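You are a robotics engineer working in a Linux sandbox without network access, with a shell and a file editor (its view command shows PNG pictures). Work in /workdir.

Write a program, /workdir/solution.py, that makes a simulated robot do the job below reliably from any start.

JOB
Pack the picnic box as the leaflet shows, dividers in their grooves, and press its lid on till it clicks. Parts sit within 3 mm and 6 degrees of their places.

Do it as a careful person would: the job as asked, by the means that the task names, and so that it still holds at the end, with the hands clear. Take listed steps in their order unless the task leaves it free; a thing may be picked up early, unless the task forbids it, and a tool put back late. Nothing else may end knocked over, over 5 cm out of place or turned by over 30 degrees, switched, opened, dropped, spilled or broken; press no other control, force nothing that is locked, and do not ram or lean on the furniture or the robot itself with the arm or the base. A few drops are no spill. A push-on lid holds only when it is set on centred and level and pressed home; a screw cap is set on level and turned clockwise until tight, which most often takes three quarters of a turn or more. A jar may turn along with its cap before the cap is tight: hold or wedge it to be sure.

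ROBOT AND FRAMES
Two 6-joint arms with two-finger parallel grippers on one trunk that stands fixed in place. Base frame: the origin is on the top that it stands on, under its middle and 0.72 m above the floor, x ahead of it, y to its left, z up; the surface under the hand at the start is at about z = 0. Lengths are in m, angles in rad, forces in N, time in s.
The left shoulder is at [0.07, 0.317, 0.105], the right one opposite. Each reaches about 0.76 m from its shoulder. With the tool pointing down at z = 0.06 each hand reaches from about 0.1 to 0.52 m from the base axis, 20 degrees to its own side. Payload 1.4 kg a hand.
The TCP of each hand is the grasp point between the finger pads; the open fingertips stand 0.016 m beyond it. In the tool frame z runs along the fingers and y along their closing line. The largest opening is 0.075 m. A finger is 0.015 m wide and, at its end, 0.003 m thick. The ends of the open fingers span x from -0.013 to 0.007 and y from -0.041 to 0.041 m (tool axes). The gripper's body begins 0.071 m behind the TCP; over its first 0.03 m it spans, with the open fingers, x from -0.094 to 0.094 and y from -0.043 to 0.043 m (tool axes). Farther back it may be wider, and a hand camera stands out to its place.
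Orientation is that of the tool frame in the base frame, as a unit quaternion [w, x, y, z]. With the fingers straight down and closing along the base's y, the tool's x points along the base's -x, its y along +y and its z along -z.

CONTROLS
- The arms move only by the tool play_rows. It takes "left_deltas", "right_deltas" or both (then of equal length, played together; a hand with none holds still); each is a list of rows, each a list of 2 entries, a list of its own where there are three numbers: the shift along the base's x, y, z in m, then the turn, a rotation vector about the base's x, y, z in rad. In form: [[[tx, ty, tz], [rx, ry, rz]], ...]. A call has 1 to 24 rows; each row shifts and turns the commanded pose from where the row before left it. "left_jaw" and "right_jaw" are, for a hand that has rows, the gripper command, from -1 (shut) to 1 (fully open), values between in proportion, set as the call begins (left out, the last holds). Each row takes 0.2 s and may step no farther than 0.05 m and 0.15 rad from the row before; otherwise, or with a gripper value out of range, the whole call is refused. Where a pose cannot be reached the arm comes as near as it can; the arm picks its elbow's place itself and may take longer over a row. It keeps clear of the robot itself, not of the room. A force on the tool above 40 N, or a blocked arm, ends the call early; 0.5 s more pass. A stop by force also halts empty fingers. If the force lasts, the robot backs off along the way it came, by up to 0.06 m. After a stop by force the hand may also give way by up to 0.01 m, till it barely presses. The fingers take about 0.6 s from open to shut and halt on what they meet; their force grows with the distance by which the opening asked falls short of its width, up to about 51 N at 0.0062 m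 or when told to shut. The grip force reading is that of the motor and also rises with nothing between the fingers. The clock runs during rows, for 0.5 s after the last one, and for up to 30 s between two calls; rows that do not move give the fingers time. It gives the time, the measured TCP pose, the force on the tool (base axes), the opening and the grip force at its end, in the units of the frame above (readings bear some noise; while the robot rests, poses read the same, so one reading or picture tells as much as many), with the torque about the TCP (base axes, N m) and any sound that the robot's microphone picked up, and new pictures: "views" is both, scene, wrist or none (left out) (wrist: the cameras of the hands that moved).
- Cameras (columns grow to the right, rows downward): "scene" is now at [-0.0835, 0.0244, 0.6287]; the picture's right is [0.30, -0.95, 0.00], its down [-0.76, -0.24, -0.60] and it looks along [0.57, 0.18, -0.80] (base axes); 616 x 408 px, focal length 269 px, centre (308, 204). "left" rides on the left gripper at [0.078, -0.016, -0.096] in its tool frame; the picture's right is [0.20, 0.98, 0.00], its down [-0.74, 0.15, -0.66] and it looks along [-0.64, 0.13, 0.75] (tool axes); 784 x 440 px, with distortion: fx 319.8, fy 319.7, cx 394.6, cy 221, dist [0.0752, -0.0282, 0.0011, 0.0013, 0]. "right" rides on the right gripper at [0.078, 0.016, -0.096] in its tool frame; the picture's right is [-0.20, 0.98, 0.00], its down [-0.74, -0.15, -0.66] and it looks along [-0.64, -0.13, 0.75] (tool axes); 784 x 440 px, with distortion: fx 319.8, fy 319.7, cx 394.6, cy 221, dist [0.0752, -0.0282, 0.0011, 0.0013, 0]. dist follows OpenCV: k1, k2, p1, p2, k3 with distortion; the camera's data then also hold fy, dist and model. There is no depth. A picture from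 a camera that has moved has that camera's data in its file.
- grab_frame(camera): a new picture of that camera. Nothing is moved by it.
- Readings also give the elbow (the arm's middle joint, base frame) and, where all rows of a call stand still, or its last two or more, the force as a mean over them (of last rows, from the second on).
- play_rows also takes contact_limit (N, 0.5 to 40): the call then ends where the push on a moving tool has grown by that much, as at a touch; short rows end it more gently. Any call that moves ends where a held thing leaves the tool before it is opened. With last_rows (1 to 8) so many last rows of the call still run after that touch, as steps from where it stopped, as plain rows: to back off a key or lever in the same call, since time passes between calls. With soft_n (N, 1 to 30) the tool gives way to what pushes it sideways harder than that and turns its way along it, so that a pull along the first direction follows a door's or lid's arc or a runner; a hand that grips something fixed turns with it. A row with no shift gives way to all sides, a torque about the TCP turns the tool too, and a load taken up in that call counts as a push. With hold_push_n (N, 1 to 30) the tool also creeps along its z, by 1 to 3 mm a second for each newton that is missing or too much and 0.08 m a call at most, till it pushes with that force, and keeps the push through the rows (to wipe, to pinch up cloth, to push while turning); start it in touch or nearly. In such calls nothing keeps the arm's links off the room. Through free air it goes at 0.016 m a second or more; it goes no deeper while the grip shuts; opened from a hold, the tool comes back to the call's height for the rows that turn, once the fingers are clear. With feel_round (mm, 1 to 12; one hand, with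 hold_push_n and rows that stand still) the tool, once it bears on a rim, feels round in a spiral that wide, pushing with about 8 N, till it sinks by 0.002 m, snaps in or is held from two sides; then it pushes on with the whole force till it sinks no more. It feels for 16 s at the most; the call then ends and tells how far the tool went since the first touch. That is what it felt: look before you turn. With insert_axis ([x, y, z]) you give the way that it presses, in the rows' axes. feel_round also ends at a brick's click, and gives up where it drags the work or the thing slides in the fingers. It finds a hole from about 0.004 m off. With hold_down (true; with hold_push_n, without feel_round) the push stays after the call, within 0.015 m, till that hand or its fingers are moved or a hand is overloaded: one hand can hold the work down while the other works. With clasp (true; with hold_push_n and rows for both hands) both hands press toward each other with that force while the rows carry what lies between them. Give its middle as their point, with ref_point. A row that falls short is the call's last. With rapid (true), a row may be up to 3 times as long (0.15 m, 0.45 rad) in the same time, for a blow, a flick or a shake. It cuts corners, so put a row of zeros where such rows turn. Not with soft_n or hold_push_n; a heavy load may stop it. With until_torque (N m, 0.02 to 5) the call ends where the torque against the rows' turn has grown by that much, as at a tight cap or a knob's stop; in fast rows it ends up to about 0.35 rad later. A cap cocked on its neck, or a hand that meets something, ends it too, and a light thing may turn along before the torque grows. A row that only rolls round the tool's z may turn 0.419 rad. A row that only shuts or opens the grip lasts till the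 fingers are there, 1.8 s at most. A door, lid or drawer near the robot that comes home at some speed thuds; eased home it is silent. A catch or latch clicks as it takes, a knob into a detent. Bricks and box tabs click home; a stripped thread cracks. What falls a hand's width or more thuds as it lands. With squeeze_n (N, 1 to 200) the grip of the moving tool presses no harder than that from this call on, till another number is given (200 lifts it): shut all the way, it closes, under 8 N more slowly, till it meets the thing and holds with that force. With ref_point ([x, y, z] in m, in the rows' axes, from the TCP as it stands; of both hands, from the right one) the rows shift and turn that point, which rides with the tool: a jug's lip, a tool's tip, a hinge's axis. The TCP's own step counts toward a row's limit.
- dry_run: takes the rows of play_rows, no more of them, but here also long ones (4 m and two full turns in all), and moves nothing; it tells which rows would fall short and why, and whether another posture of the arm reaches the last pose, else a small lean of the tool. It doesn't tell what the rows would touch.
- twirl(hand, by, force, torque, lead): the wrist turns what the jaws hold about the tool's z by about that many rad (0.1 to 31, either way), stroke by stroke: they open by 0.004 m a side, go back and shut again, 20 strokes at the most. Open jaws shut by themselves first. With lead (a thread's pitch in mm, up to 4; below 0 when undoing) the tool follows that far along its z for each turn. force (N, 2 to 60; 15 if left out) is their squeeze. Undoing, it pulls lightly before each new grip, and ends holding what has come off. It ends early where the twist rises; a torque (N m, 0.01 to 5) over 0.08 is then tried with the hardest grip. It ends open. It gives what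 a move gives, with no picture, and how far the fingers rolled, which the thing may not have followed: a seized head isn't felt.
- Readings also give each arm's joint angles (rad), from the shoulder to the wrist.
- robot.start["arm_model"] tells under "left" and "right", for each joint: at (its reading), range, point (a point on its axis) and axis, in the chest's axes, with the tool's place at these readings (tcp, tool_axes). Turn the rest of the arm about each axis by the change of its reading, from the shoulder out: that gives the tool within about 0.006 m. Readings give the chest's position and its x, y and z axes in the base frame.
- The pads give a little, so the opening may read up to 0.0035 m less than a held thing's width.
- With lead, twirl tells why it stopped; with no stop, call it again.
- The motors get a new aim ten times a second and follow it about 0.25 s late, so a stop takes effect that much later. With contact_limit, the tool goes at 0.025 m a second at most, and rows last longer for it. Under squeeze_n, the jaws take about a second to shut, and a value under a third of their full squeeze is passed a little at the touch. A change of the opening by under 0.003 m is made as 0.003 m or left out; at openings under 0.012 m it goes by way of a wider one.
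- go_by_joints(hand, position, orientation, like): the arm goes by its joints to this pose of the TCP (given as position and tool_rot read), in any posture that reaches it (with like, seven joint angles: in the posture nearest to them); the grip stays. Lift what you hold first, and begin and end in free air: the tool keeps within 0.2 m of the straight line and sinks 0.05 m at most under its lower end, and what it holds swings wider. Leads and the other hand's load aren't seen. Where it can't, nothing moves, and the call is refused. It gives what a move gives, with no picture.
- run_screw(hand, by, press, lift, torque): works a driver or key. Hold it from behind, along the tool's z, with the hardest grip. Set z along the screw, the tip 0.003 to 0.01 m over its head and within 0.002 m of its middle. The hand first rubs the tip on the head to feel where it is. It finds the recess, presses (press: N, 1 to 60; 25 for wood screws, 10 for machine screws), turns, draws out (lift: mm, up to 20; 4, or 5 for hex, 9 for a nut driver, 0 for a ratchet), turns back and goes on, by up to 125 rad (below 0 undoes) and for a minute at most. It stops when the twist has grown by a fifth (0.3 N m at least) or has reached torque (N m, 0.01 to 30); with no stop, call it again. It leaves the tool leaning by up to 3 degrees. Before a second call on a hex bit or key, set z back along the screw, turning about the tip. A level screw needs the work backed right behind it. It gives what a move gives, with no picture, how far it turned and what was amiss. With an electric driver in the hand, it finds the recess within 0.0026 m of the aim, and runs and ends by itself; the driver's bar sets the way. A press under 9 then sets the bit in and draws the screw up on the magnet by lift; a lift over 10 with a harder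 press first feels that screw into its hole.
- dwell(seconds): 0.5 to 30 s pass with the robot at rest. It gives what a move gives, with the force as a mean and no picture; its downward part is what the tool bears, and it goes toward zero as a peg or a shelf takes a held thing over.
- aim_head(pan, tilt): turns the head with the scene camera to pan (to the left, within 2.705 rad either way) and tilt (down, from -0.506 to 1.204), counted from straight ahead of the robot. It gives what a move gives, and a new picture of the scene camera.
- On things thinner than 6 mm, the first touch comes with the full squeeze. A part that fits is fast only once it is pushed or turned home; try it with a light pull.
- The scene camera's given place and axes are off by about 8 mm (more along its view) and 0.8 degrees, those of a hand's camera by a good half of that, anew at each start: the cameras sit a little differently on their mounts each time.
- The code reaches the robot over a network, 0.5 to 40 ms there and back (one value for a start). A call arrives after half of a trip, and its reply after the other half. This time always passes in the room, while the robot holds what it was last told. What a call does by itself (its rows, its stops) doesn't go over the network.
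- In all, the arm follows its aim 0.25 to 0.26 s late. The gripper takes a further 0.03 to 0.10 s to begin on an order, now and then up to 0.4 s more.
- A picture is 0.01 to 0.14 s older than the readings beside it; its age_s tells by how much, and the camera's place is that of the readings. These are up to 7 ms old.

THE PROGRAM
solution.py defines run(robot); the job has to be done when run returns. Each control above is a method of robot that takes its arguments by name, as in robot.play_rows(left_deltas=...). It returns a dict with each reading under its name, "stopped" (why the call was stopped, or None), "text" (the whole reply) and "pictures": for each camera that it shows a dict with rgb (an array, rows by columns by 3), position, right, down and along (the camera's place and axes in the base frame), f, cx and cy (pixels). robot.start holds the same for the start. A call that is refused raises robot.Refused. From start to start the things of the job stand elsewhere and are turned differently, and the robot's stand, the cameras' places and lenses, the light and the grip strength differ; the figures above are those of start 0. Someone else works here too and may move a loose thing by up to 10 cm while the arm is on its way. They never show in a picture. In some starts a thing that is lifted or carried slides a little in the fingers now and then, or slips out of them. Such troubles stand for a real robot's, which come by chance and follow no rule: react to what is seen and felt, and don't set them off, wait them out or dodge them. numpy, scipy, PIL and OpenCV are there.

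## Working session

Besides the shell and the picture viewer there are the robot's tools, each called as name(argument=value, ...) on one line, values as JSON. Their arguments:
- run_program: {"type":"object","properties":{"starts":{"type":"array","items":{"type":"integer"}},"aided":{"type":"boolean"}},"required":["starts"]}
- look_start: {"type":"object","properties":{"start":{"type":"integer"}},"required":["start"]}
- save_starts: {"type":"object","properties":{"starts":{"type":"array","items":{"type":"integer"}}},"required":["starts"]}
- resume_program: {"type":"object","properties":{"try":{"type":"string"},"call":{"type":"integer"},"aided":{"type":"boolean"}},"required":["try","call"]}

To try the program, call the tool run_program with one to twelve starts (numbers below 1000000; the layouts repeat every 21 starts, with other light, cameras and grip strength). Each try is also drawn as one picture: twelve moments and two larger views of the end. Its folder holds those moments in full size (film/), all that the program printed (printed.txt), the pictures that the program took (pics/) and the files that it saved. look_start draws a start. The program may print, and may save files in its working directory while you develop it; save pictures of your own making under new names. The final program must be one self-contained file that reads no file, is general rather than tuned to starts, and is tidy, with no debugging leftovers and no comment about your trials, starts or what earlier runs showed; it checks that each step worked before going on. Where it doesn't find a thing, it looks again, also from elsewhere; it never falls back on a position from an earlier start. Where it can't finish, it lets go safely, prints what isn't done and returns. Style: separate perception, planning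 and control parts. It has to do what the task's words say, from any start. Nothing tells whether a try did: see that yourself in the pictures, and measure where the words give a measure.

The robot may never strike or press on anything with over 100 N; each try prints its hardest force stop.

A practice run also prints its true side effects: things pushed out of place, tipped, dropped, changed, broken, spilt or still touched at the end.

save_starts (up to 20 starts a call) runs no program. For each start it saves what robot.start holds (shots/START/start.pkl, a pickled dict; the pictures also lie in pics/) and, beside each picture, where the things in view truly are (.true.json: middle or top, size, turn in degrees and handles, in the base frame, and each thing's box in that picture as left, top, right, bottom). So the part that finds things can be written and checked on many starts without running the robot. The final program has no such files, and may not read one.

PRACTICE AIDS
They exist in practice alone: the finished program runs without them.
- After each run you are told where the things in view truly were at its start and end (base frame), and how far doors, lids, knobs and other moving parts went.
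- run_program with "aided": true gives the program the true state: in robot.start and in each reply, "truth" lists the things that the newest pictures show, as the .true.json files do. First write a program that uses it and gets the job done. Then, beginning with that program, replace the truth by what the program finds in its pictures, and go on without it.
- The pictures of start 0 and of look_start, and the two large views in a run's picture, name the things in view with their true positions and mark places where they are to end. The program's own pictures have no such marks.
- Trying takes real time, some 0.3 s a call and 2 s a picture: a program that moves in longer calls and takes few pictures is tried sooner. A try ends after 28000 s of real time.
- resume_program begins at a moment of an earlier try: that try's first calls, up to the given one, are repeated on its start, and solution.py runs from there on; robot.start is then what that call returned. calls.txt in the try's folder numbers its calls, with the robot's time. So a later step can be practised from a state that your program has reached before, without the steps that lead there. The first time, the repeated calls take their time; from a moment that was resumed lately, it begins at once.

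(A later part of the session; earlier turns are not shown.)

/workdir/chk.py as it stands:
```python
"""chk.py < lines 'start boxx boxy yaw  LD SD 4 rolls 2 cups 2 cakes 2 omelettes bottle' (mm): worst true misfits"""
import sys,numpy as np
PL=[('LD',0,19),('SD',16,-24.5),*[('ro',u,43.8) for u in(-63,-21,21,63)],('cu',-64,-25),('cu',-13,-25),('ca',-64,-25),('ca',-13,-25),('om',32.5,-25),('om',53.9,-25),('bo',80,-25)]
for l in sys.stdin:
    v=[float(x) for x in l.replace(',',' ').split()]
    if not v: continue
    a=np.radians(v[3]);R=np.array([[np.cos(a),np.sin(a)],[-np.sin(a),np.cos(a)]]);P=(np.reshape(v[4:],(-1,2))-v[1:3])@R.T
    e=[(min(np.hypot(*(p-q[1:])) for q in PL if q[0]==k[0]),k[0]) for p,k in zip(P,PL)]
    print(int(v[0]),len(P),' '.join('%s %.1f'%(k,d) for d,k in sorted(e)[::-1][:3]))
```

run_program(starts=[244,245,246,247,248,249,250,251,252,253])

```text
start 244: the program ran to its end; ended at 764 s after 543 calls; force stops 0; side effects: none; picture: runs/046_start244/film.png
truly, at the start (base frame, m): seaweed rice roll middle [0.442, 0.68, 0.015], turned -31.0 degrees; long divider middle [0.297, 0.021, 0.026], turned -135.0 degrees; short divider middle [0.269, 0.049, 0.026], turned -135.0 degrees; sauce bottle middle [0.165, 0.014, 0.026], turned 89.0 degrees; seaweed rice roll middle [0.495, 0.637, 0.015], turned 53.0 degrees; seaweed rice roll middle [0.541, 0.534, 0.021], turned -135.0 degrees; seaweed rice roll middle [0.337, 0.477, 0.015], turned -111.0 degrees; fluted cup middle [0.447, 0.536, 0.015], turned 133.0 degrees; rice cake middle [0.252, 0.296, 0.022], turned 130.0 degrees; fluted cup middle [0.225, 0.436, 0.011], turned 5.0 degrees; rice cake middle [0.128, 0.247, 0.014], turned 43.0 degrees; omelette slice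 middle [0.114, 0.027, 0.018], turned 140.0 degrees; omelette slice middle [0.343, -0.033, 0.018], turned 180.0 degrees; snap lid middle [0.654, 0.463, 0.031], turned -135.0 degrees; flags drawer middle [0.437, -0.414, 0.042], slid to 0.0 (shut 0.0, open 0.22); candles drawer middle [0.437, -0.414, -0.098], slid to 0.0 (shut 0.0, open 0.22)
truly, at the end (base frame, m): seaweed rice roll middle [0.439, 0.224, 0.025], turned -122.0 degrees; long divider middle [0.407, 0.226, 0.027], turned -135.0 degrees; short divider middle [0.365, 0.246, 0.027], turned 135.0 degrees; sauce bottle middle [0.32, 0.201, 0.03], turned -161.0 degrees; seaweed rice roll middle [0.41, 0.195, 0.025], turned -12.0 degrees; seaweed rice roll middle [0.38, 0.164, 0.025], turned 12.0 degrees; seaweed rice roll middle [0.47, 0.254, 0.025], turned 177.0 degrees; fluted cup middle [0.422, 0.304, 0.021], turned 60.0 degrees; rice cake middle [0.422, 0.304, 0.029], turned 31.0 degrees; fluted cup middle [0.385, 0.267, 0.021], turned -47.0 degrees; rice cake middle [0.385, 0.269, 0.029], turned 74.0 degrees; omelette slice middle [0.354, 0.235, 0.025], turned 46.0 degrees; omelette slice middle [0.339, 0.217, 0.025], turned -135.0 degrees; snap lid middle [0.394, 0.24, 0.051], turned -135.0 degrees; picnic box middle [0.394, 0.24, 0.019], turned -135.0 degrees; picnic lunch kit board middle [0.438, 0.297, 0.009], turned -135.0 degrees
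truly, parts that move: flags drawer slides from 0 (shut) to 220 (open) mm: 0 at the start, 0 to 0 on the way, 0 at the end; candles drawer slides from 0 (shut) to 220 (open) mm: 0 at the start, 0 to 0 on the way, 0 at the end
Setback with the roll: the roll is not where it was
Setback with the green cake: no grip reaches it
Setback with the green cake: the green cake is not where it was
The box is packed and its lid has clicked home.

start 245: the program ran to its end; ended at 571 s after 448 calls; force stops 0; side effects: none; picture: runs/046_start245/film.png
truly, at the start (base frame, m): seaweed rice roll middle [0.443, 0.711, 0.015], turned 115.0 degrees; long divider middle [0.297, 0.021, 0.026], turned -135.0 degrees; short divider middle [0.269, 0.049, 0.026], turned -135.0 degrees; sauce bottle middle [0.163, 0.071, 0.026], turned -135.0 degrees; seaweed rice roll middle [0.639, 0.64, 0.021], turned -82.0 degrees; seaweed rice roll middle [0.541, 0.534, 0.021], turned -135.0 degrees; seaweed rice roll middle [0.395, 0.447, 0.021], turned -108.0 degrees; fluted cup middle [0.324, 0.386, 0.017], turned 139.0 degrees; rice cake middle [0.188, 0.286, 0.016], turned -16.0 degrees; fluted cup middle [0.261, 0.346, 0.015], turned -66.0 degrees; rice cake middle [0.105, 0.151, 0.022], turned -165.0 degrees; omelette slice middle [0.162, -0.001, 0.019], turned 73.0 degrees; omelette slice middle [0.238, 0.116, 0.021], turned 90.0 degrees; snap lid middle [0.654, 0.463, 0.031], turned -135.0 degrees; flags drawer middle [0.437, -0.414, 0.042], slid to 0.0 (shut 0.0, open 0.22); candles drawer middle [0.437, -0.414, -0.098], slid to 0.0 (shut 0.0, open 0.22)
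truly, at the end (base frame, m): seaweed rice roll middle [0.379, 0.164, 0.025], turned 34.0 degrees; long divider middle [0.407, 0.226, 0.027], turned -135.0 degrees; short divider middle [0.365, 0.245, 0.027], turned 135.0 degrees; sauce bottle middle [0.319, 0.2, 0.03], turned 3.0 degrees; seaweed rice roll middle [0.409, 0.195, 0.025], turned -44.0 degrees; seaweed rice roll middle [0.44, 0.223, 0.025], turned -122.0 degrees; seaweed rice roll middle [0.469, 0.253, 0.025], turned -177.0 degrees; fluted cup middle [0.422, 0.303, 0.021], turned 122.0 degrees; rice cake middle [0.422, 0.304, 0.029], turned -63.0 degrees; fluted cup middle [0.386, 0.267, 0.021], turned -143.0 degrees; rice cake middle [0.385, 0.266, 0.029], turned 48.0 degrees; omelette slice middle [0.338, 0.217, 0.025], turned -135.0 degrees; omelette slice middle [0.353, 0.235, 0.025], turned 45.0 degrees; snap lid middle [0.393, 0.239, 0.051], turned -135.0 degrees; picnic box middle [0.393, 0.239, 0.019], turned -135.0 degrees; picnic lunch kit board middle [0.438, 0.297, 0.009], turned -135.0 degrees
truly, parts that move: flags drawer slides from 0 (shut) to 220 (open) mm: 0 at the start, 0 to 0 on the way, 0 at the end; candles drawer slides from 0 (shut) to 220 (open) mm: 0 at the start, 0 to 0 on the way, 0 at the end
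Setback with the omelette: stopped in row 3 (left hand): the held thing left the tool; the commanded pose is now the measured one
Setback with the omelette: stopped in row 2 (left hand): the held thing left the tool; the commanded pose is now the measured one
Setback with the omelette: stopped in row 4 (left hand): the held thing left the tool; the commanded pose is now the measured one
The box is packed and its lid has clicked home.

start 246: the program ran to its end; ended at 578 s after 474 calls; force stops 0; side effects: none; picture: runs/046_start246/film.png
truly, at the start (base frame, m): seaweed rice roll middle [0.662, 0.654, 0.019], turned 165.0 degrees; long divider middle [0.297, 0.021, 0.026], turned -135.0 degrees; short divider middle [0.269, 0.049, 0.026], turned -135.0 degrees; sauce bottle middle [0.198, 0.023, 0.026], turned -51.0 degrees; seaweed rice roll middle [0.524, 0.62, 0.015], turned 72.0 degrees; seaweed rice roll middle [0.541, 0.534, 0.021], turned -135.0 degrees; seaweed rice roll middle [0.405, 0.485, 0.02], turned -154.0 degrees; fluted cup middle [0.361, 0.43, 0.017], turned -67.0 degrees; rice cake middle [0.126, 0.091, 0.022], turned -48.0 degrees; fluted cup middle [0.097, 0.172, 0.017], turned 29.0 degrees; rice cake middle [0.143, 0.336, 0.016], turned 100.0 degrees; omelette slice middle [0.247, 0.156, 0.021], turned -135.0 degrees; omelette slice middle [0.227, 0.097, 0.021], turned 147.0 degrees; snap lid middle [0.654, 0.463, 0.031], turned -135.0 degrees; flags drawer middle [0.437, -0.414, 0.042], slid to 0.0 (shut 0.0, open 0.22); candles drawer middle [0.437, -0.414, -0.098], slid to 0.0 (shut 0.0, open 0.22)
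truly, at the end (base frame, m): seaweed rice roll middle [0.376, 0.16, 0.025], turned 37.0 degrees; long divider middle [0.404, 0.222, 0.027], turned 44.0 degrees; short divider middle [0.362, 0.242, 0.027], turned 135.0 degrees; sauce bottle middle [0.198, 0.023, 0.026], turned -51.0 degrees; seaweed rice roll middle [0.405, 0.191, 0.025], turned 20.0 degrees; seaweed rice roll middle [0.435, 0.22, 0.025], turned -176.0 degrees; seaweed rice roll middle [0.466, 0.249, 0.025], turned 51.0 degrees; fluted cup middle [0.419, 0.298, 0.021], turned -71.0 degrees; rice cake middle [0.126, 0.091, 0.022], turned -48.0 degrees; fluted cup middle [0.334, 0.464, 0.011], turned 15.0 degrees; omelette slice middle [0.247, 0.156, 0.021], turned -135.0 degrees; omelette slice middle [0.227, 0.097, 0.021], turned 147.0 degrees; snap lid middle [0.653, 0.462, 0.031], turned -135.0 degrees; picnic box middle [0.39, 0.236, 0.019], turned -136.0 degrees; picnic lunch kit board middle [0.438, 0.297, 0.009], turned -135.0 degrees; cupcake middle [0.532, -0.409, 0.192]
truly, parts that move: flags drawer slides from 0 (shut) to 220 (open) mm: 0 at the start, 0 to 0 on the way, 0 at the end; candles drawer slides from 0 (shut) to 220 (open) mm: 0 at the start, 0 to 0 on the way, 0 at the end
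Setback with the red cup: the hand does not get where it should
Setback with the red cup: the hand does not get where it should
Setback with the red cup: the hand does not get where it should
Setback with the red cup: the hand does not get where it should
Setback with the red cup: the hand does not get where it should
Setback with the red cup: the hand does not get where it should
Setback with the red cup: the hand does not get where it should
Setback with the red cup: the hand does not get where it should
Setback with the red cup: the hand does not get where it should
Not done: red cup, pink cake, green cake, omelette, omelette, bottle, lid

start 247: the program ran to its end; ended at 681 s after 509 calls; force stops 0; side effects: none; picture: runs/046_start247/film.png
truly, at the start (base frame, m): seaweed rice roll middle [0.479, 0.656, 0.015], turned -109.0 degrees; long divider middle [0.297, 0.021, 0.026], turned -135.0 degrees; short divider middle [0.269, 0.049, 0.026], turned -135.0 degrees; sauce bottle middle [0.175, 0.038, 0.026], turned 83.0 degrees; seaweed rice roll middle [0.646, 0.651, 0.021], turned -86.0 degrees; seaweed rice roll middle [0.541, 0.534, 0.021], turned -135.0 degrees; seaweed rice roll middle [0.457, 0.458, 0.021], turned -137.0 degrees; fluted cup middle [0.262, 0.496, 0.011], turned 84.0 degrees; rice cake middle [0.136, 0.075, 0.022], turned -172.0 degrees; fluted cup middle [0.198, 0.337, 0.011], turned 29.0 degrees; rice cake middle [0.158, 0.191, 0.022], turned 119.0 degrees; omelette slice middle [0.357, -0.035, 0.01], turned -59.0 degrees; omelette slice middle [0.24, 0.082, 0.021], turned -28.0 degrees; snap lid middle [0.684, 0.477, 0.031], turned 135.0 degrees; flags drawer middle [0.437, -0.414, 0.042], slid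 to 0.0 (shut 0.0, open 0.22); cupcake middle [0.532, -0.409, 0.192]
truly, at the end (base frame, m): seaweed rice roll middle [0.409, 0.193, 0.025], turned -170.0 degrees; long divider middle [0.408, 0.224, 0.027], turned -135.0 degrees; short divider middle [0.366, 0.245, 0.027], turned 135.0 degrees; sauce bottle middle [0.321, 0.2, 0.03], turned 178.0 degrees; seaweed rice roll middle [0.38, 0.163, 0.025], turned 39.0 degrees; seaweed rice roll middle [0.441, 0.222, 0.025], turned -6.0 degrees; seaweed rice roll middle [0.469, 0.252, 0.025], turned 149.0 degrees; fluted cup middle [0.422, 0.302, 0.021], turned -14.0 degrees; rice cake middle [0.423, 0.301, 0.029], turned -50.0 degrees; fluted cup middle [0.386, 0.265, 0.021], turned 111.0 degrees; rice cake middle [0.387, 0.265, 0.029], turned -143.0 degrees; omelette slice middle [0.338, 0.217, 0.025], turned 45.0 degrees; omelette slice middle [0.353, 0.232, 0.025], turned 45.0 degrees; snap lid middle [0.394, 0.238, 0.051], turned 45.0 degrees; picnic box middle [0.394, 0.238, 0.019], turned -135.0 degrees; picnic lunch kit board middle [0.438, 0.297, 0.009], turned -135.0 degrees
truly, parts that move: flags drawer slides from 0 (shut) to 220 (open) mm: 0 at the start, 0 to 0 on the way, 0 at the end
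The box is packed and its lid has clicked home.

start 248: the program ran to its end; ended at 705 s after 524 calls; force stops 0; side effects: none; picture: runs/046_start248/film.png
truly, at the start (base frame, m): seaweed rice roll middle [0.27, 0.362, 0.021], turned 54.0 degrees; long divider middle [0.445, -0.325, 0.026], turned -90.0 degrees; short divider middle [0.405, -0.325, 0.026], turned -90.0 degrees; sauce bottle middle [0.337, -0.366, 0.026], turned 145.0 degrees; seaweed rice roll middle [0.139, 0.209, 0.015], turned -65.0 degrees; seaweed rice roll middle [0.232, 0.15, 0.021], turned 53.0 degrees; fluted cup middle [0.109, 0.028, 0.011], turned 128.0 degrees; rice cake middle [0.161, -0.26, 0.016], turned -130.0 degrees; fluted cup middle [0.257, -0.263, 0.017], turned -84.0 degrees; rice cake middle [0.249, -0.382, 0.022], turned -164.0 degrees; omelette slice middle [0.315, -0.265, 0.021], turned -90.0 degrees; omelette slice middle [0.313, -0.458, 0.015], turned 91.0 degrees; snap lid middle [0.385, 0.24, 0.031], turned -90.0 degrees; picnic box middle [0.36, -0.102, 0.019], turned -90.0 degrees; picnic lunch kit board middle [0.35, -0.03, 0.009], turned -90.0 degrees; teal class t-shirt middle [0.303, 0.534, 0.032], its own corners (two of the hem, then the upper outer ends) [[0.224, 0.53, 0.001], [0.296, 0.538, 0.001], [0.352, 0.436, 0.001], [0.248, 0.611, 0.001]], the middle of its top edge [0.387, 0.512, 0.005], 21% lying open
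truly, at the end (base frame, m): seaweed rice roll middle [0.404, -0.124, 0.025], turned 107.0 degrees; long divider middle [0.379, -0.104, 0.027], turned 90.0 degrees; short divider middle [0.335, -0.119, 0.027], turned -180.0 degrees; sauce bottle middle [0.335, -0.183, 0.03], turned -105.0 degrees; seaweed rice roll middle [0.403, -0.166, 0.025], turned 36.0 degrees; seaweed rice roll middle [0.402, -0.04, 0.025], turned -179.0 degrees; seaweed rice roll middle [0.403, -0.081, 0.025], turned 1.0 degrees; fluted cup middle [0.335, -0.04, 0.021], turned 108.0 degrees; rice cake middle [0.335, -0.041, 0.029], turned 58.0 degrees; fluted cup middle [0.335, -0.089, 0.021], turned -19.0 degrees; rice cake middle [0.335, -0.09, 0.029], turned 150.0 degrees; omelette slice middle [0.336, -0.136, 0.025], turned -90.0 degrees; omelette slice middle [0.336, -0.157, 0.025], turned 88.0 degrees; snap lid middle [0.36, -0.103, 0.051], turned -90.0 degrees; teal class t-shirt middle [0.303, 0.534, 0.032], its own corners (two of the hem, then the upper outer ends) [[0.224, 0.53, 0.001], [0.296, 0.538, 0.001], [0.352, 0.436, 0.001], [0.248, 0.611, 0.001]], the middle of its top edge [0.387, 0.512, 0.005], 21% lying open; picnic box middle [0.36, -0.103, 0.019], turned -90.0 degrees
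The box is packed and its lid has clicked home.

start 249: the program ran to its end; ended at 601 s after 450 calls; force stops 0; side effects: none; picture: runs/046_start249/film.png
truly, at the start (base frame, m): seaweed rice roll middle [0.67, 0.65, 0.018], turned -149.0 degrees; long divider middle [0.297, 0.021, 0.026], turned -135.0 degrees; short divider middle [0.269, 0.049, 0.026], turned -135.0 degrees; sauce bottle middle [0.163, 0.071, 0.026], turned -135.0 degrees; seaweed rice roll middle [0.438, 0.725, 0.015], turned 77.0 degrees; seaweed rice roll middle [0.559, 0.53, 0.021], turned -16.0 degrees; seaweed rice roll middle [0.356, 0.593, 0.015], turned 151.0 degrees; fluted cup middle [0.389, 0.434, 0.017], turned -118.0 degrees; rice cake middle [0.129, 0.163, 0.022], turned 137.0 degrees; fluted cup middle [0.248, 0.378, 0.011], turned 148.0 degrees; rice cake middle [0.192, 0.443, 0.016], turned -87.0 degrees; omelette slice middle [0.108, 0.022, 0.015], turned 80.0 degrees; omelette slice middle [0.257, 0.104, 0.021], turned -3.0 degrees; snap lid middle [0.654, 0.463, 0.031], turned -135.0 degrees; flags drawer middle [0.437, -0.414, 0.042], slid to 0.0 (shut 0.0, open 0.22); candles drawer middle [0.437, -0.414, -0.098], slid to 0.0 (shut 0.0, open 0.22)
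truly, at the end (base frame, m): seaweed rice roll middle [0.409, 0.191, 0.025], turned 131.0 degrees; long divider middle [0.406, 0.224, 0.027], turned -135.0 degrees; short divider middle [0.364, 0.243, 0.027], turned 135.0 degrees; sauce bottle middle [0.319, 0.199, 0.03], turned -2.0 degrees; seaweed rice roll middle [0.379, 0.162, 0.025], turned 19.0 degrees; seaweed rice roll middle [0.438, 0.221, 0.025], turned -72.0 degrees; seaweed rice roll middle [0.468, 0.252, 0.025], turned 63.0 degrees; fluted cup middle [0.421, 0.301, 0.021], turned 3.0 degrees; rice cake middle [0.42, 0.3, 0.029], turned 142.0 degrees; fluted cup middle [0.385, 0.265, 0.021], turned -125.0 degrees; rice cake middle [0.383, 0.262, 0.029], turned -94.0 degrees; omelette slice middle [0.336, 0.217, 0.025], turned -136.0 degrees; omelette slice middle [0.352, 0.232, 0.025], turned -135.0 degrees; snap lid middle [0.393, 0.237, 0.051], turned -135.0 degrees; picnic box middle [0.393, 0.237, 0.019], turned -135.0 degrees; picnic lunch kit board middle [0.438, 0.297, 0.009], turned -135.0 degrees
truly, parts that move: flags drawer slides from 0 (shut) to 220 (open) mm: 0 at the start, 0 to 0 on the way, 0 at the end; candles drawer slides from 0 (shut) to 220 (open) mm: 0 at the start, 0 to 0 on the way, 0 at the end
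Setback with the roll: no grip reaches it
The box is packed and its lid has clicked home.

start 250: the program ran to its end; ended at 747 s after 533 calls; force stops 0; side effects: none; picture: runs/046_start250/film.png
truly, at the start (base frame, m): seaweed rice roll middle [0.656, 0.658, 0.019], turned 125.0 degrees; long divider middle [0.297, 0.021, 0.026], turned -135.0 degrees; short divider middle [0.269, 0.049, 0.026], turned -135.0 degrees; sauce bottle middle [0.177, 0.042, 0.026], turned -38.0 degrees; seaweed rice roll middle [0.452, 0.65, 0.015], turned -83.0 degrees; seaweed rice roll middle [0.526, 0.544, 0.021], turned 51.0 degrees; seaweed rice roll middle [0.315, 0.432, 0.015], turned 137.0 degrees; fluted cup middle [0.236, 0.512, 0.011], turned 53.0 degrees; rice cake middle [0.242, 0.385, 0.016], turned -122.0 degrees; fluted cup middle [0.137, 0.248, 0.011], turned 60.0 degrees; rice cake middle [0.161, 0.346, 0.016], turned 174.0 degrees; omelette slice middle [0.338, -0.008, 0.021], turned 112.0 degrees; omelette slice middle [0.262, 0.132, 0.021], turned 22.0 degrees; snap lid middle [0.741, 0.49, 0.03], turned 142.0 degrees; flags drawer middle [0.437, -0.414, 0.042], slid to 0.0 (shut 0.0, open 0.22); candles drawer middle [0.437, -0.414, -0.098], slid to 0.0 (shut 0.0, open 0.22)
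truly, at the end (base frame, m): seaweed rice roll middle [0.378, 0.161, 0.025], turned 63.0 degrees; long divider middle [0.405, 0.223, 0.027], turned -135.0 degrees; short divider middle [0.363, 0.243, 0.027], turned 135.0 degrees; sauce bottle middle [0.318, 0.198, 0.03], turned 85.0 degrees; seaweed rice roll middle [0.438, 0.221, 0.025], turned -139.0 degrees; seaweed rice roll middle [0.407, 0.191, 0.025], turned -24.0 degrees; seaweed rice roll middle [0.466, 0.25, 0.025], turned 98.0 degrees; fluted cup middle [0.419, 0.299, 0.021], turned 68.0 degrees; rice cake middle [0.42, 0.298, 0.029], turned -35.0 degrees; fluted cup middle [0.383, 0.264, 0.021], turned 153.0 degrees; rice cake middle [0.382, 0.264, 0.029], turned -59.0 degrees; omelette slice middle [0.336, 0.215, 0.025], turned -136.0 degrees; omelette slice middle [0.351, 0.231, 0.025], turned 45.0 degrees; snap lid middle [0.392, 0.237, 0.051], turned 45.0 degrees; picnic box middle [0.392, 0.237, 0.019], turned -135.0 degrees; picnic lunch kit board middle [0.438, 0.297, 0.009], turned -135.0 degrees
truly, parts that move: flags drawer slides from 0 (shut) to 220 (open) mm: 0 at the start, 0 to 0 on the way, 0 at the end; candles drawer slides from 0 (shut) to 220 (open) mm: 0 at the start, 0 to 0 on the way, 0 at the end
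Setback with the roll: no grip reaches it
Setback with the green cake: the green cake is not where it was
The box is packed and its lid has clicked home.

start 251: the program ran to its end; ended at 701 s after 519 calls; force stops 0; side effects: none; picture: runs/046_start251/film.png
truly, at the start (base frame, m): seaweed rice roll middle [0.735, 0.595, 0.015], turned 48.0 degrees; long divider middle [0.297, 0.021, 0.026], turned -135.0 degrees; short divider middle [0.269, 0.049, 0.026], turned -135.0 degrees; sauce bottle middle [0.189, 0.032, 0.026], turned -52.0 degrees; seaweed rice roll middle [0.544, 0.55, 0.021], turned 136.0 degrees; seaweed rice roll middle [0.495, 0.583, 0.019], turned -26.0 degrees; seaweed rice roll middle [0.33, 0.548, 0.015], turned -58.0 degrees; fluted cup middle [0.36, 0.405, 0.017], turned 73.0 degrees; rice cake middle [0.132, 0.191, 0.022], turned -74.0 degrees; fluted cup middle [0.24, 0.415, 0.011], turned -109.0 degrees; rice cake middle [0.259, 0.192, 0.022], turned 34.0 degrees; omelette slice middle [0.116, 0.013, 0.015], turned -155.0 degrees; omelette slice middle [0.339, -0.041, 0.015], turned -25.0 degrees; snap lid middle [0.654, 0.463, 0.031], turned -135.0 degrees; flags drawer middle [0.437, -0.414, 0.042], slid to 0.0 (shut 0.0, open 0.22); cupcake middle [0.532, -0.409, 0.192]
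truly, at the end (base frame, m): seaweed rice roll middle [0.379, 0.164, 0.025], turned 145.0 degrees; long divider middle [0.406, 0.225, 0.027], turned -135.0 degrees; short divider middle [0.364, 0.245, 0.027], turned 135.0 degrees; sauce bottle middle [0.319, 0.199, 0.03], turned 26.0 degrees; seaweed rice roll middle [0.437, 0.224, 0.025], turned 65.0 degrees; seaweed rice roll middle [0.468, 0.253, 0.025], turned -113.0 degrees; seaweed rice roll middle [0.409, 0.193, 0.025], turned 69.0 degrees; fluted cup middle [0.42, 0.302, 0.021], turned 3.0 degrees; rice cake middle [0.422, 0.301, 0.029], turned 139.0 degrees; fluted cup middle [0.385, 0.266, 0.021], turned -38.0 degrees; rice cake middle [0.384, 0.264, 0.029], turned 123.0 degrees; omelette slice middle [0.353, 0.234, 0.025], turned 45.0 degrees; omelette slice middle [0.339, 0.217, 0.025], turned 44.0 degrees; snap lid middle [0.393, 0.238, 0.051], turned -135.0 degrees; picnic box middle [0.393, 0.238, 0.019], turned -135.0 degrees; picnic lunch kit board middle [0.438, 0.297, 0.009], turned -135.0 degrees
truly, parts that move: flags drawer slides from 0 (shut) to 220 (open) mm: 0 at the start, 0 to 0 on the way, 0 at the end
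Setback with the roll: the hand does not get where it should
Setback with the roll: something lies on the spot
The box is packed and its lid has clicked home.

start 252: the program ran to its end; ended at 825 s after 620 calls; force stops 0; side effects: none; picture: runs/046_start252/film.png
truly, at the start (base frame, m): seaweed rice roll middle [0.581, 0.628, 0.021], turned -61.0 degrees; long divider middle [0.297, 0.021, 0.026], turned -135.0 degrees; short divider middle [0.269, 0.049, 0.026], turned -135.0 degrees; sauce bottle middle [0.186, 0.083, 0.026], turned 171.0 degrees; seaweed rice roll middle [0.475, 0.709, 0.015], turned 137.0 degrees; seaweed rice roll middle [0.559, 0.523, 0.021], turned -31.0 degrees; seaweed rice roll middle [0.259, 0.474, 0.015], turned 163.0 degrees; fluted cup middle [0.466, 0.401, 0.017], turned 26.0 degrees; rice cake middle [0.087, 0.117, 0.022], turned -107.0 degrees; fluted cup middle [0.293, 0.407, 0.011], turned -159.0 degrees; rice cake middle [0.226, 0.321, 0.016], turned -31.0 degrees; omelette slice middle [0.365, -0.004, 0.019], turned 5.0 degrees; omelette slice middle [0.155, -0.021, 0.01], turned -142.0 degrees; snap lid middle [0.728, 0.484, 0.031], turned -54.0 degrees; flags drawer middle [0.437, -0.414, 0.042], slid to 0.0 (shut 0.0, open 0.22); candles drawer middle [0.437, -0.414, -0.098], slid to 0.0 (shut 0.0, open 0.22)
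truly, at the end (base frame, m): seaweed rice roll middle [0.439, 0.222, 0.025], turned 175.0 degrees; long divider middle [0.407, 0.225, 0.027], turned -135.0 degrees; short divider middle [0.364, 0.245, 0.027], turned 135.0 degrees; sauce bottle middle [0.32, 0.201, 0.03], turned -82.0 degrees; seaweed rice roll middle [0.41, 0.192, 0.025], turned 80.0 degrees; seaweed rice roll middle [0.468, 0.253, 0.025], turned -91.0 degrees; seaweed rice roll middle [0.38, 0.164, 0.025], turned 130.0 degrees; fluted cup middle [0.421, 0.301, 0.021], turned -5.0 degrees; rice cake middle [0.422, 0.302, 0.029], turned -132.0 degrees; fluted cup middle [0.386, 0.266, 0.021], turned 142.0 degrees; rice cake middle [0.385, 0.264, 0.029], turned 18.0 degrees; omelette slice middle [0.338, 0.217, 0.025], turned 44.0 degrees; omelette slice middle [0.352, 0.233, 0.025], turned -134.0 degrees; snap lid middle [0.393, 0.239, 0.051], turned -135.0 degrees; picnic box middle [0.393, 0.239, 0.019], turned -135.0 degrees; picnic lunch kit board middle [0.438, 0.297, 0.009], turned -135.0 degrees
truly, parts that move: flags drawer slides from 0 (shut) to 220 (open) mm: 0 at the start, 0 to 0 on the way, 0 at the end; candles drawer slides from 0 (shut) to 220 (open) mm: 0 at the start, 0 to 0 on the way, 0 at the end
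Setback with the roll: the roll is not where it was
Setback with the roll: no grip reaches it
The box is packed and its lid has clicked home.

start 253: the program ran to its end; ended at 609 s after 465 calls; force stops 0; side effects: none; picture: runs/046_start253/film.png
truly, at the start (base frame, m): seaweed rice roll middle [0.61, 0.596, 0.021], turned 89.0 degrees; long divider middle [0.297, 0.021, 0.026], turned -135.0 degrees; short divider middle [0.269, 0.049, 0.026], turned -135.0 degrees; sauce bottle middle [0.256, 0.08, 0.026], turned -147.0 degrees; seaweed rice roll middle [0.544, 0.695, 0.015], turned 108.0 degrees; seaweed rice roll middle [0.21, 0.397, 0.015], turned -78.0 degrees; seaweed rice roll middle [0.372, 0.492, 0.015], turned 126.0 degrees; fluted cup middle [0.402, 0.414, 0.017], turned -162.0 degrees; fluted cup middle [0.194, 0.203, 0.017], turned -78.0 degrees; rice cake middle [0.038, 0.128, 0.016], turned 38.0 degrees; omelette slice middle [0.179, 0.01, 0.021], turned -56.0 degrees; omelette slice middle [0.114, 0.019, 0.015], turned 149.0 degrees; snap lid middle [0.654, 0.463, 0.031], turned -135.0 degrees; flags drawer middle [0.437, -0.414, 0.042], slid to 0.0 (shut 0.0, open 0.22); candles drawer middle [0.437, -0.414, -0.098], slid to 0.0 (shut 0.0, open 0.22); picnic lunch kit board middle [0.438, 0.297, 0.009], turned -135.0 degrees
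truly, at the end (base frame, m): seaweed rice roll middle [0.38, 0.163, 0.025], turned -170.0 degrees; long divider middle [0.408, 0.225, 0.027], turned 45.0 degrees; short divider middle [0.365, 0.245, 0.027], turned 135.0 degrees; sauce bottle middle [0.321, 0.2, 0.03], turned -56.0 degrees; seaweed rice roll middle [0.41, 0.192, 0.025], turned -162.0 degrees; seaweed rice roll middle [0.47, 0.253, 0.025], turned 172.0 degrees; seaweed rice roll middle [0.44, 0.224, 0.025], turned -95.0 degrees; fluted cup middle [0.422, 0.302, 0.021], turned -141.0 degrees; rice cake middle [0.421, 0.302, 0.029], turned -132.0 degrees; fluted cup middle [0.385, 0.266, 0.021], turned -48.0 degrees; rice cake middle [0.385, 0.263, 0.029], turned -162.0 degrees; omelette slice middle [0.338, 0.217, 0.025], turned 45.0 degrees; omelette slice middle [0.353, 0.234, 0.025], turned -135.0 degrees; snap lid middle [0.394, 0.239, 0.051], turned -135.0 degrees; picnic box middle [0.394, 0.239, 0.019], turned -135.0 degrees; picnic lunch kit board middle [0.438, 0.297, 0.009], turned -135.0 degrees
truly, parts that move: flags drawer slides from 0 (shut) to 220 (open) mm: 0 at the start, 0 to 0 on the way, 0 at the end; candles drawer slides from 0 (shut) to 220 (open) mm: 0 at the start, 0 to 0 on the way, 0 at the end
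The box is packed and its lid has clicked home.
```

```bash
cd /workdir && cmp solution.py sol_046.py && echo same && python3 -m py_compile solution.py && echo compiles && grep -n "open(\|pickle\|truth\|imwrite\|imread" solution.py | head; cat > /tmp/l.txt <<'EOF'
244 394 240 -135 407,226 365,246 439,224 410,195 380,164 470,254 422,304 385,267 422,304 385,269 354,235 339,217 320,201
245 393 239 -135 407,226 365,245 379,164 409,195 440,223 469,253 422,303 386,267 422,304 385,266 338,217 353,235 319,200
247 394 238 -135 408,224 366,245 409,193 380,163 441,222 469,252 422,302 386,265 423,301 387,265 338,217 353,232 321,200
248 360 -103 -90 379,-104 335,-119 404,-124 403,-166 402,-40 403,-81 335,-40 335,-89 335,-41 335,-90 336,-136 336,-157 335,-183
249 393 237 -135 406,224 364,243 409,191 379,162 438,221 468,252 421,301 385,265 420,300 383,262 336,217 352,232 319,199
250 392 237 -135 405,223 363,243 378,161 438,221 407,191 466,250 419,299 383,264 420,298 382,264 336,215 351,231 318,198
251 393 238 -135 406,225 364,245 379,164 437,224 468,253 409,193 420,302 385,266 422,301 384,264 353,234 339,217 319,199
252 393 239 -135 407,225 364,245 439,222 410,192 468,253 380,164 421,301 386,266 422,302 385,264 338,217 352,233 320,201
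253 394 239 -135 408,225 365,245 380,163 410,192 470,253 440,224 422,302 385,266 421,302 385,263 338,217 353,234 321,200
EOF
timeout 10 python3 chk.py < /tmp/l.txt
```

```text
same
compiles
789:    def truth(self, reading):
801:            reading = reading @ inverse(self.truth(reading)) @ pose
812:            self._cache = key, self.truth(self.reading)
1787:        lowest = carry(hand.truth(straight), cloud)[..., 2].min(1)
1795:            room = clearance(carry(hand.truth(way), cloud), obstacles, 15 * MM)
1865:                self.planner.barred.append((self.hand, self.hand.truth(readings[-1])))
1940:        return self.hand.truth(linkage.tool(eased) @ inverse(linkage.tool(joints)) @ reading)
244 13 om 2.7 ca 2.2 cu 1.1
245 13 ca 2.5 cu 1.9 ro 1.8
247 13 bo 1.5 ca 1.5 ca 1.4
248 13 ca 2.0 ro 1.8 ro 1.3
249 13 ca 2.4 ro 1.5 om 1.3
250 13 ca 2.0 ro 1.6 om 1.6
251 13 ro 2.8 om 1.9 ro 1.6
252 13 ca 1.9 om 1.8 bo 1.5
253 13 ca 2.9 om 1.6 bo 1.3
```

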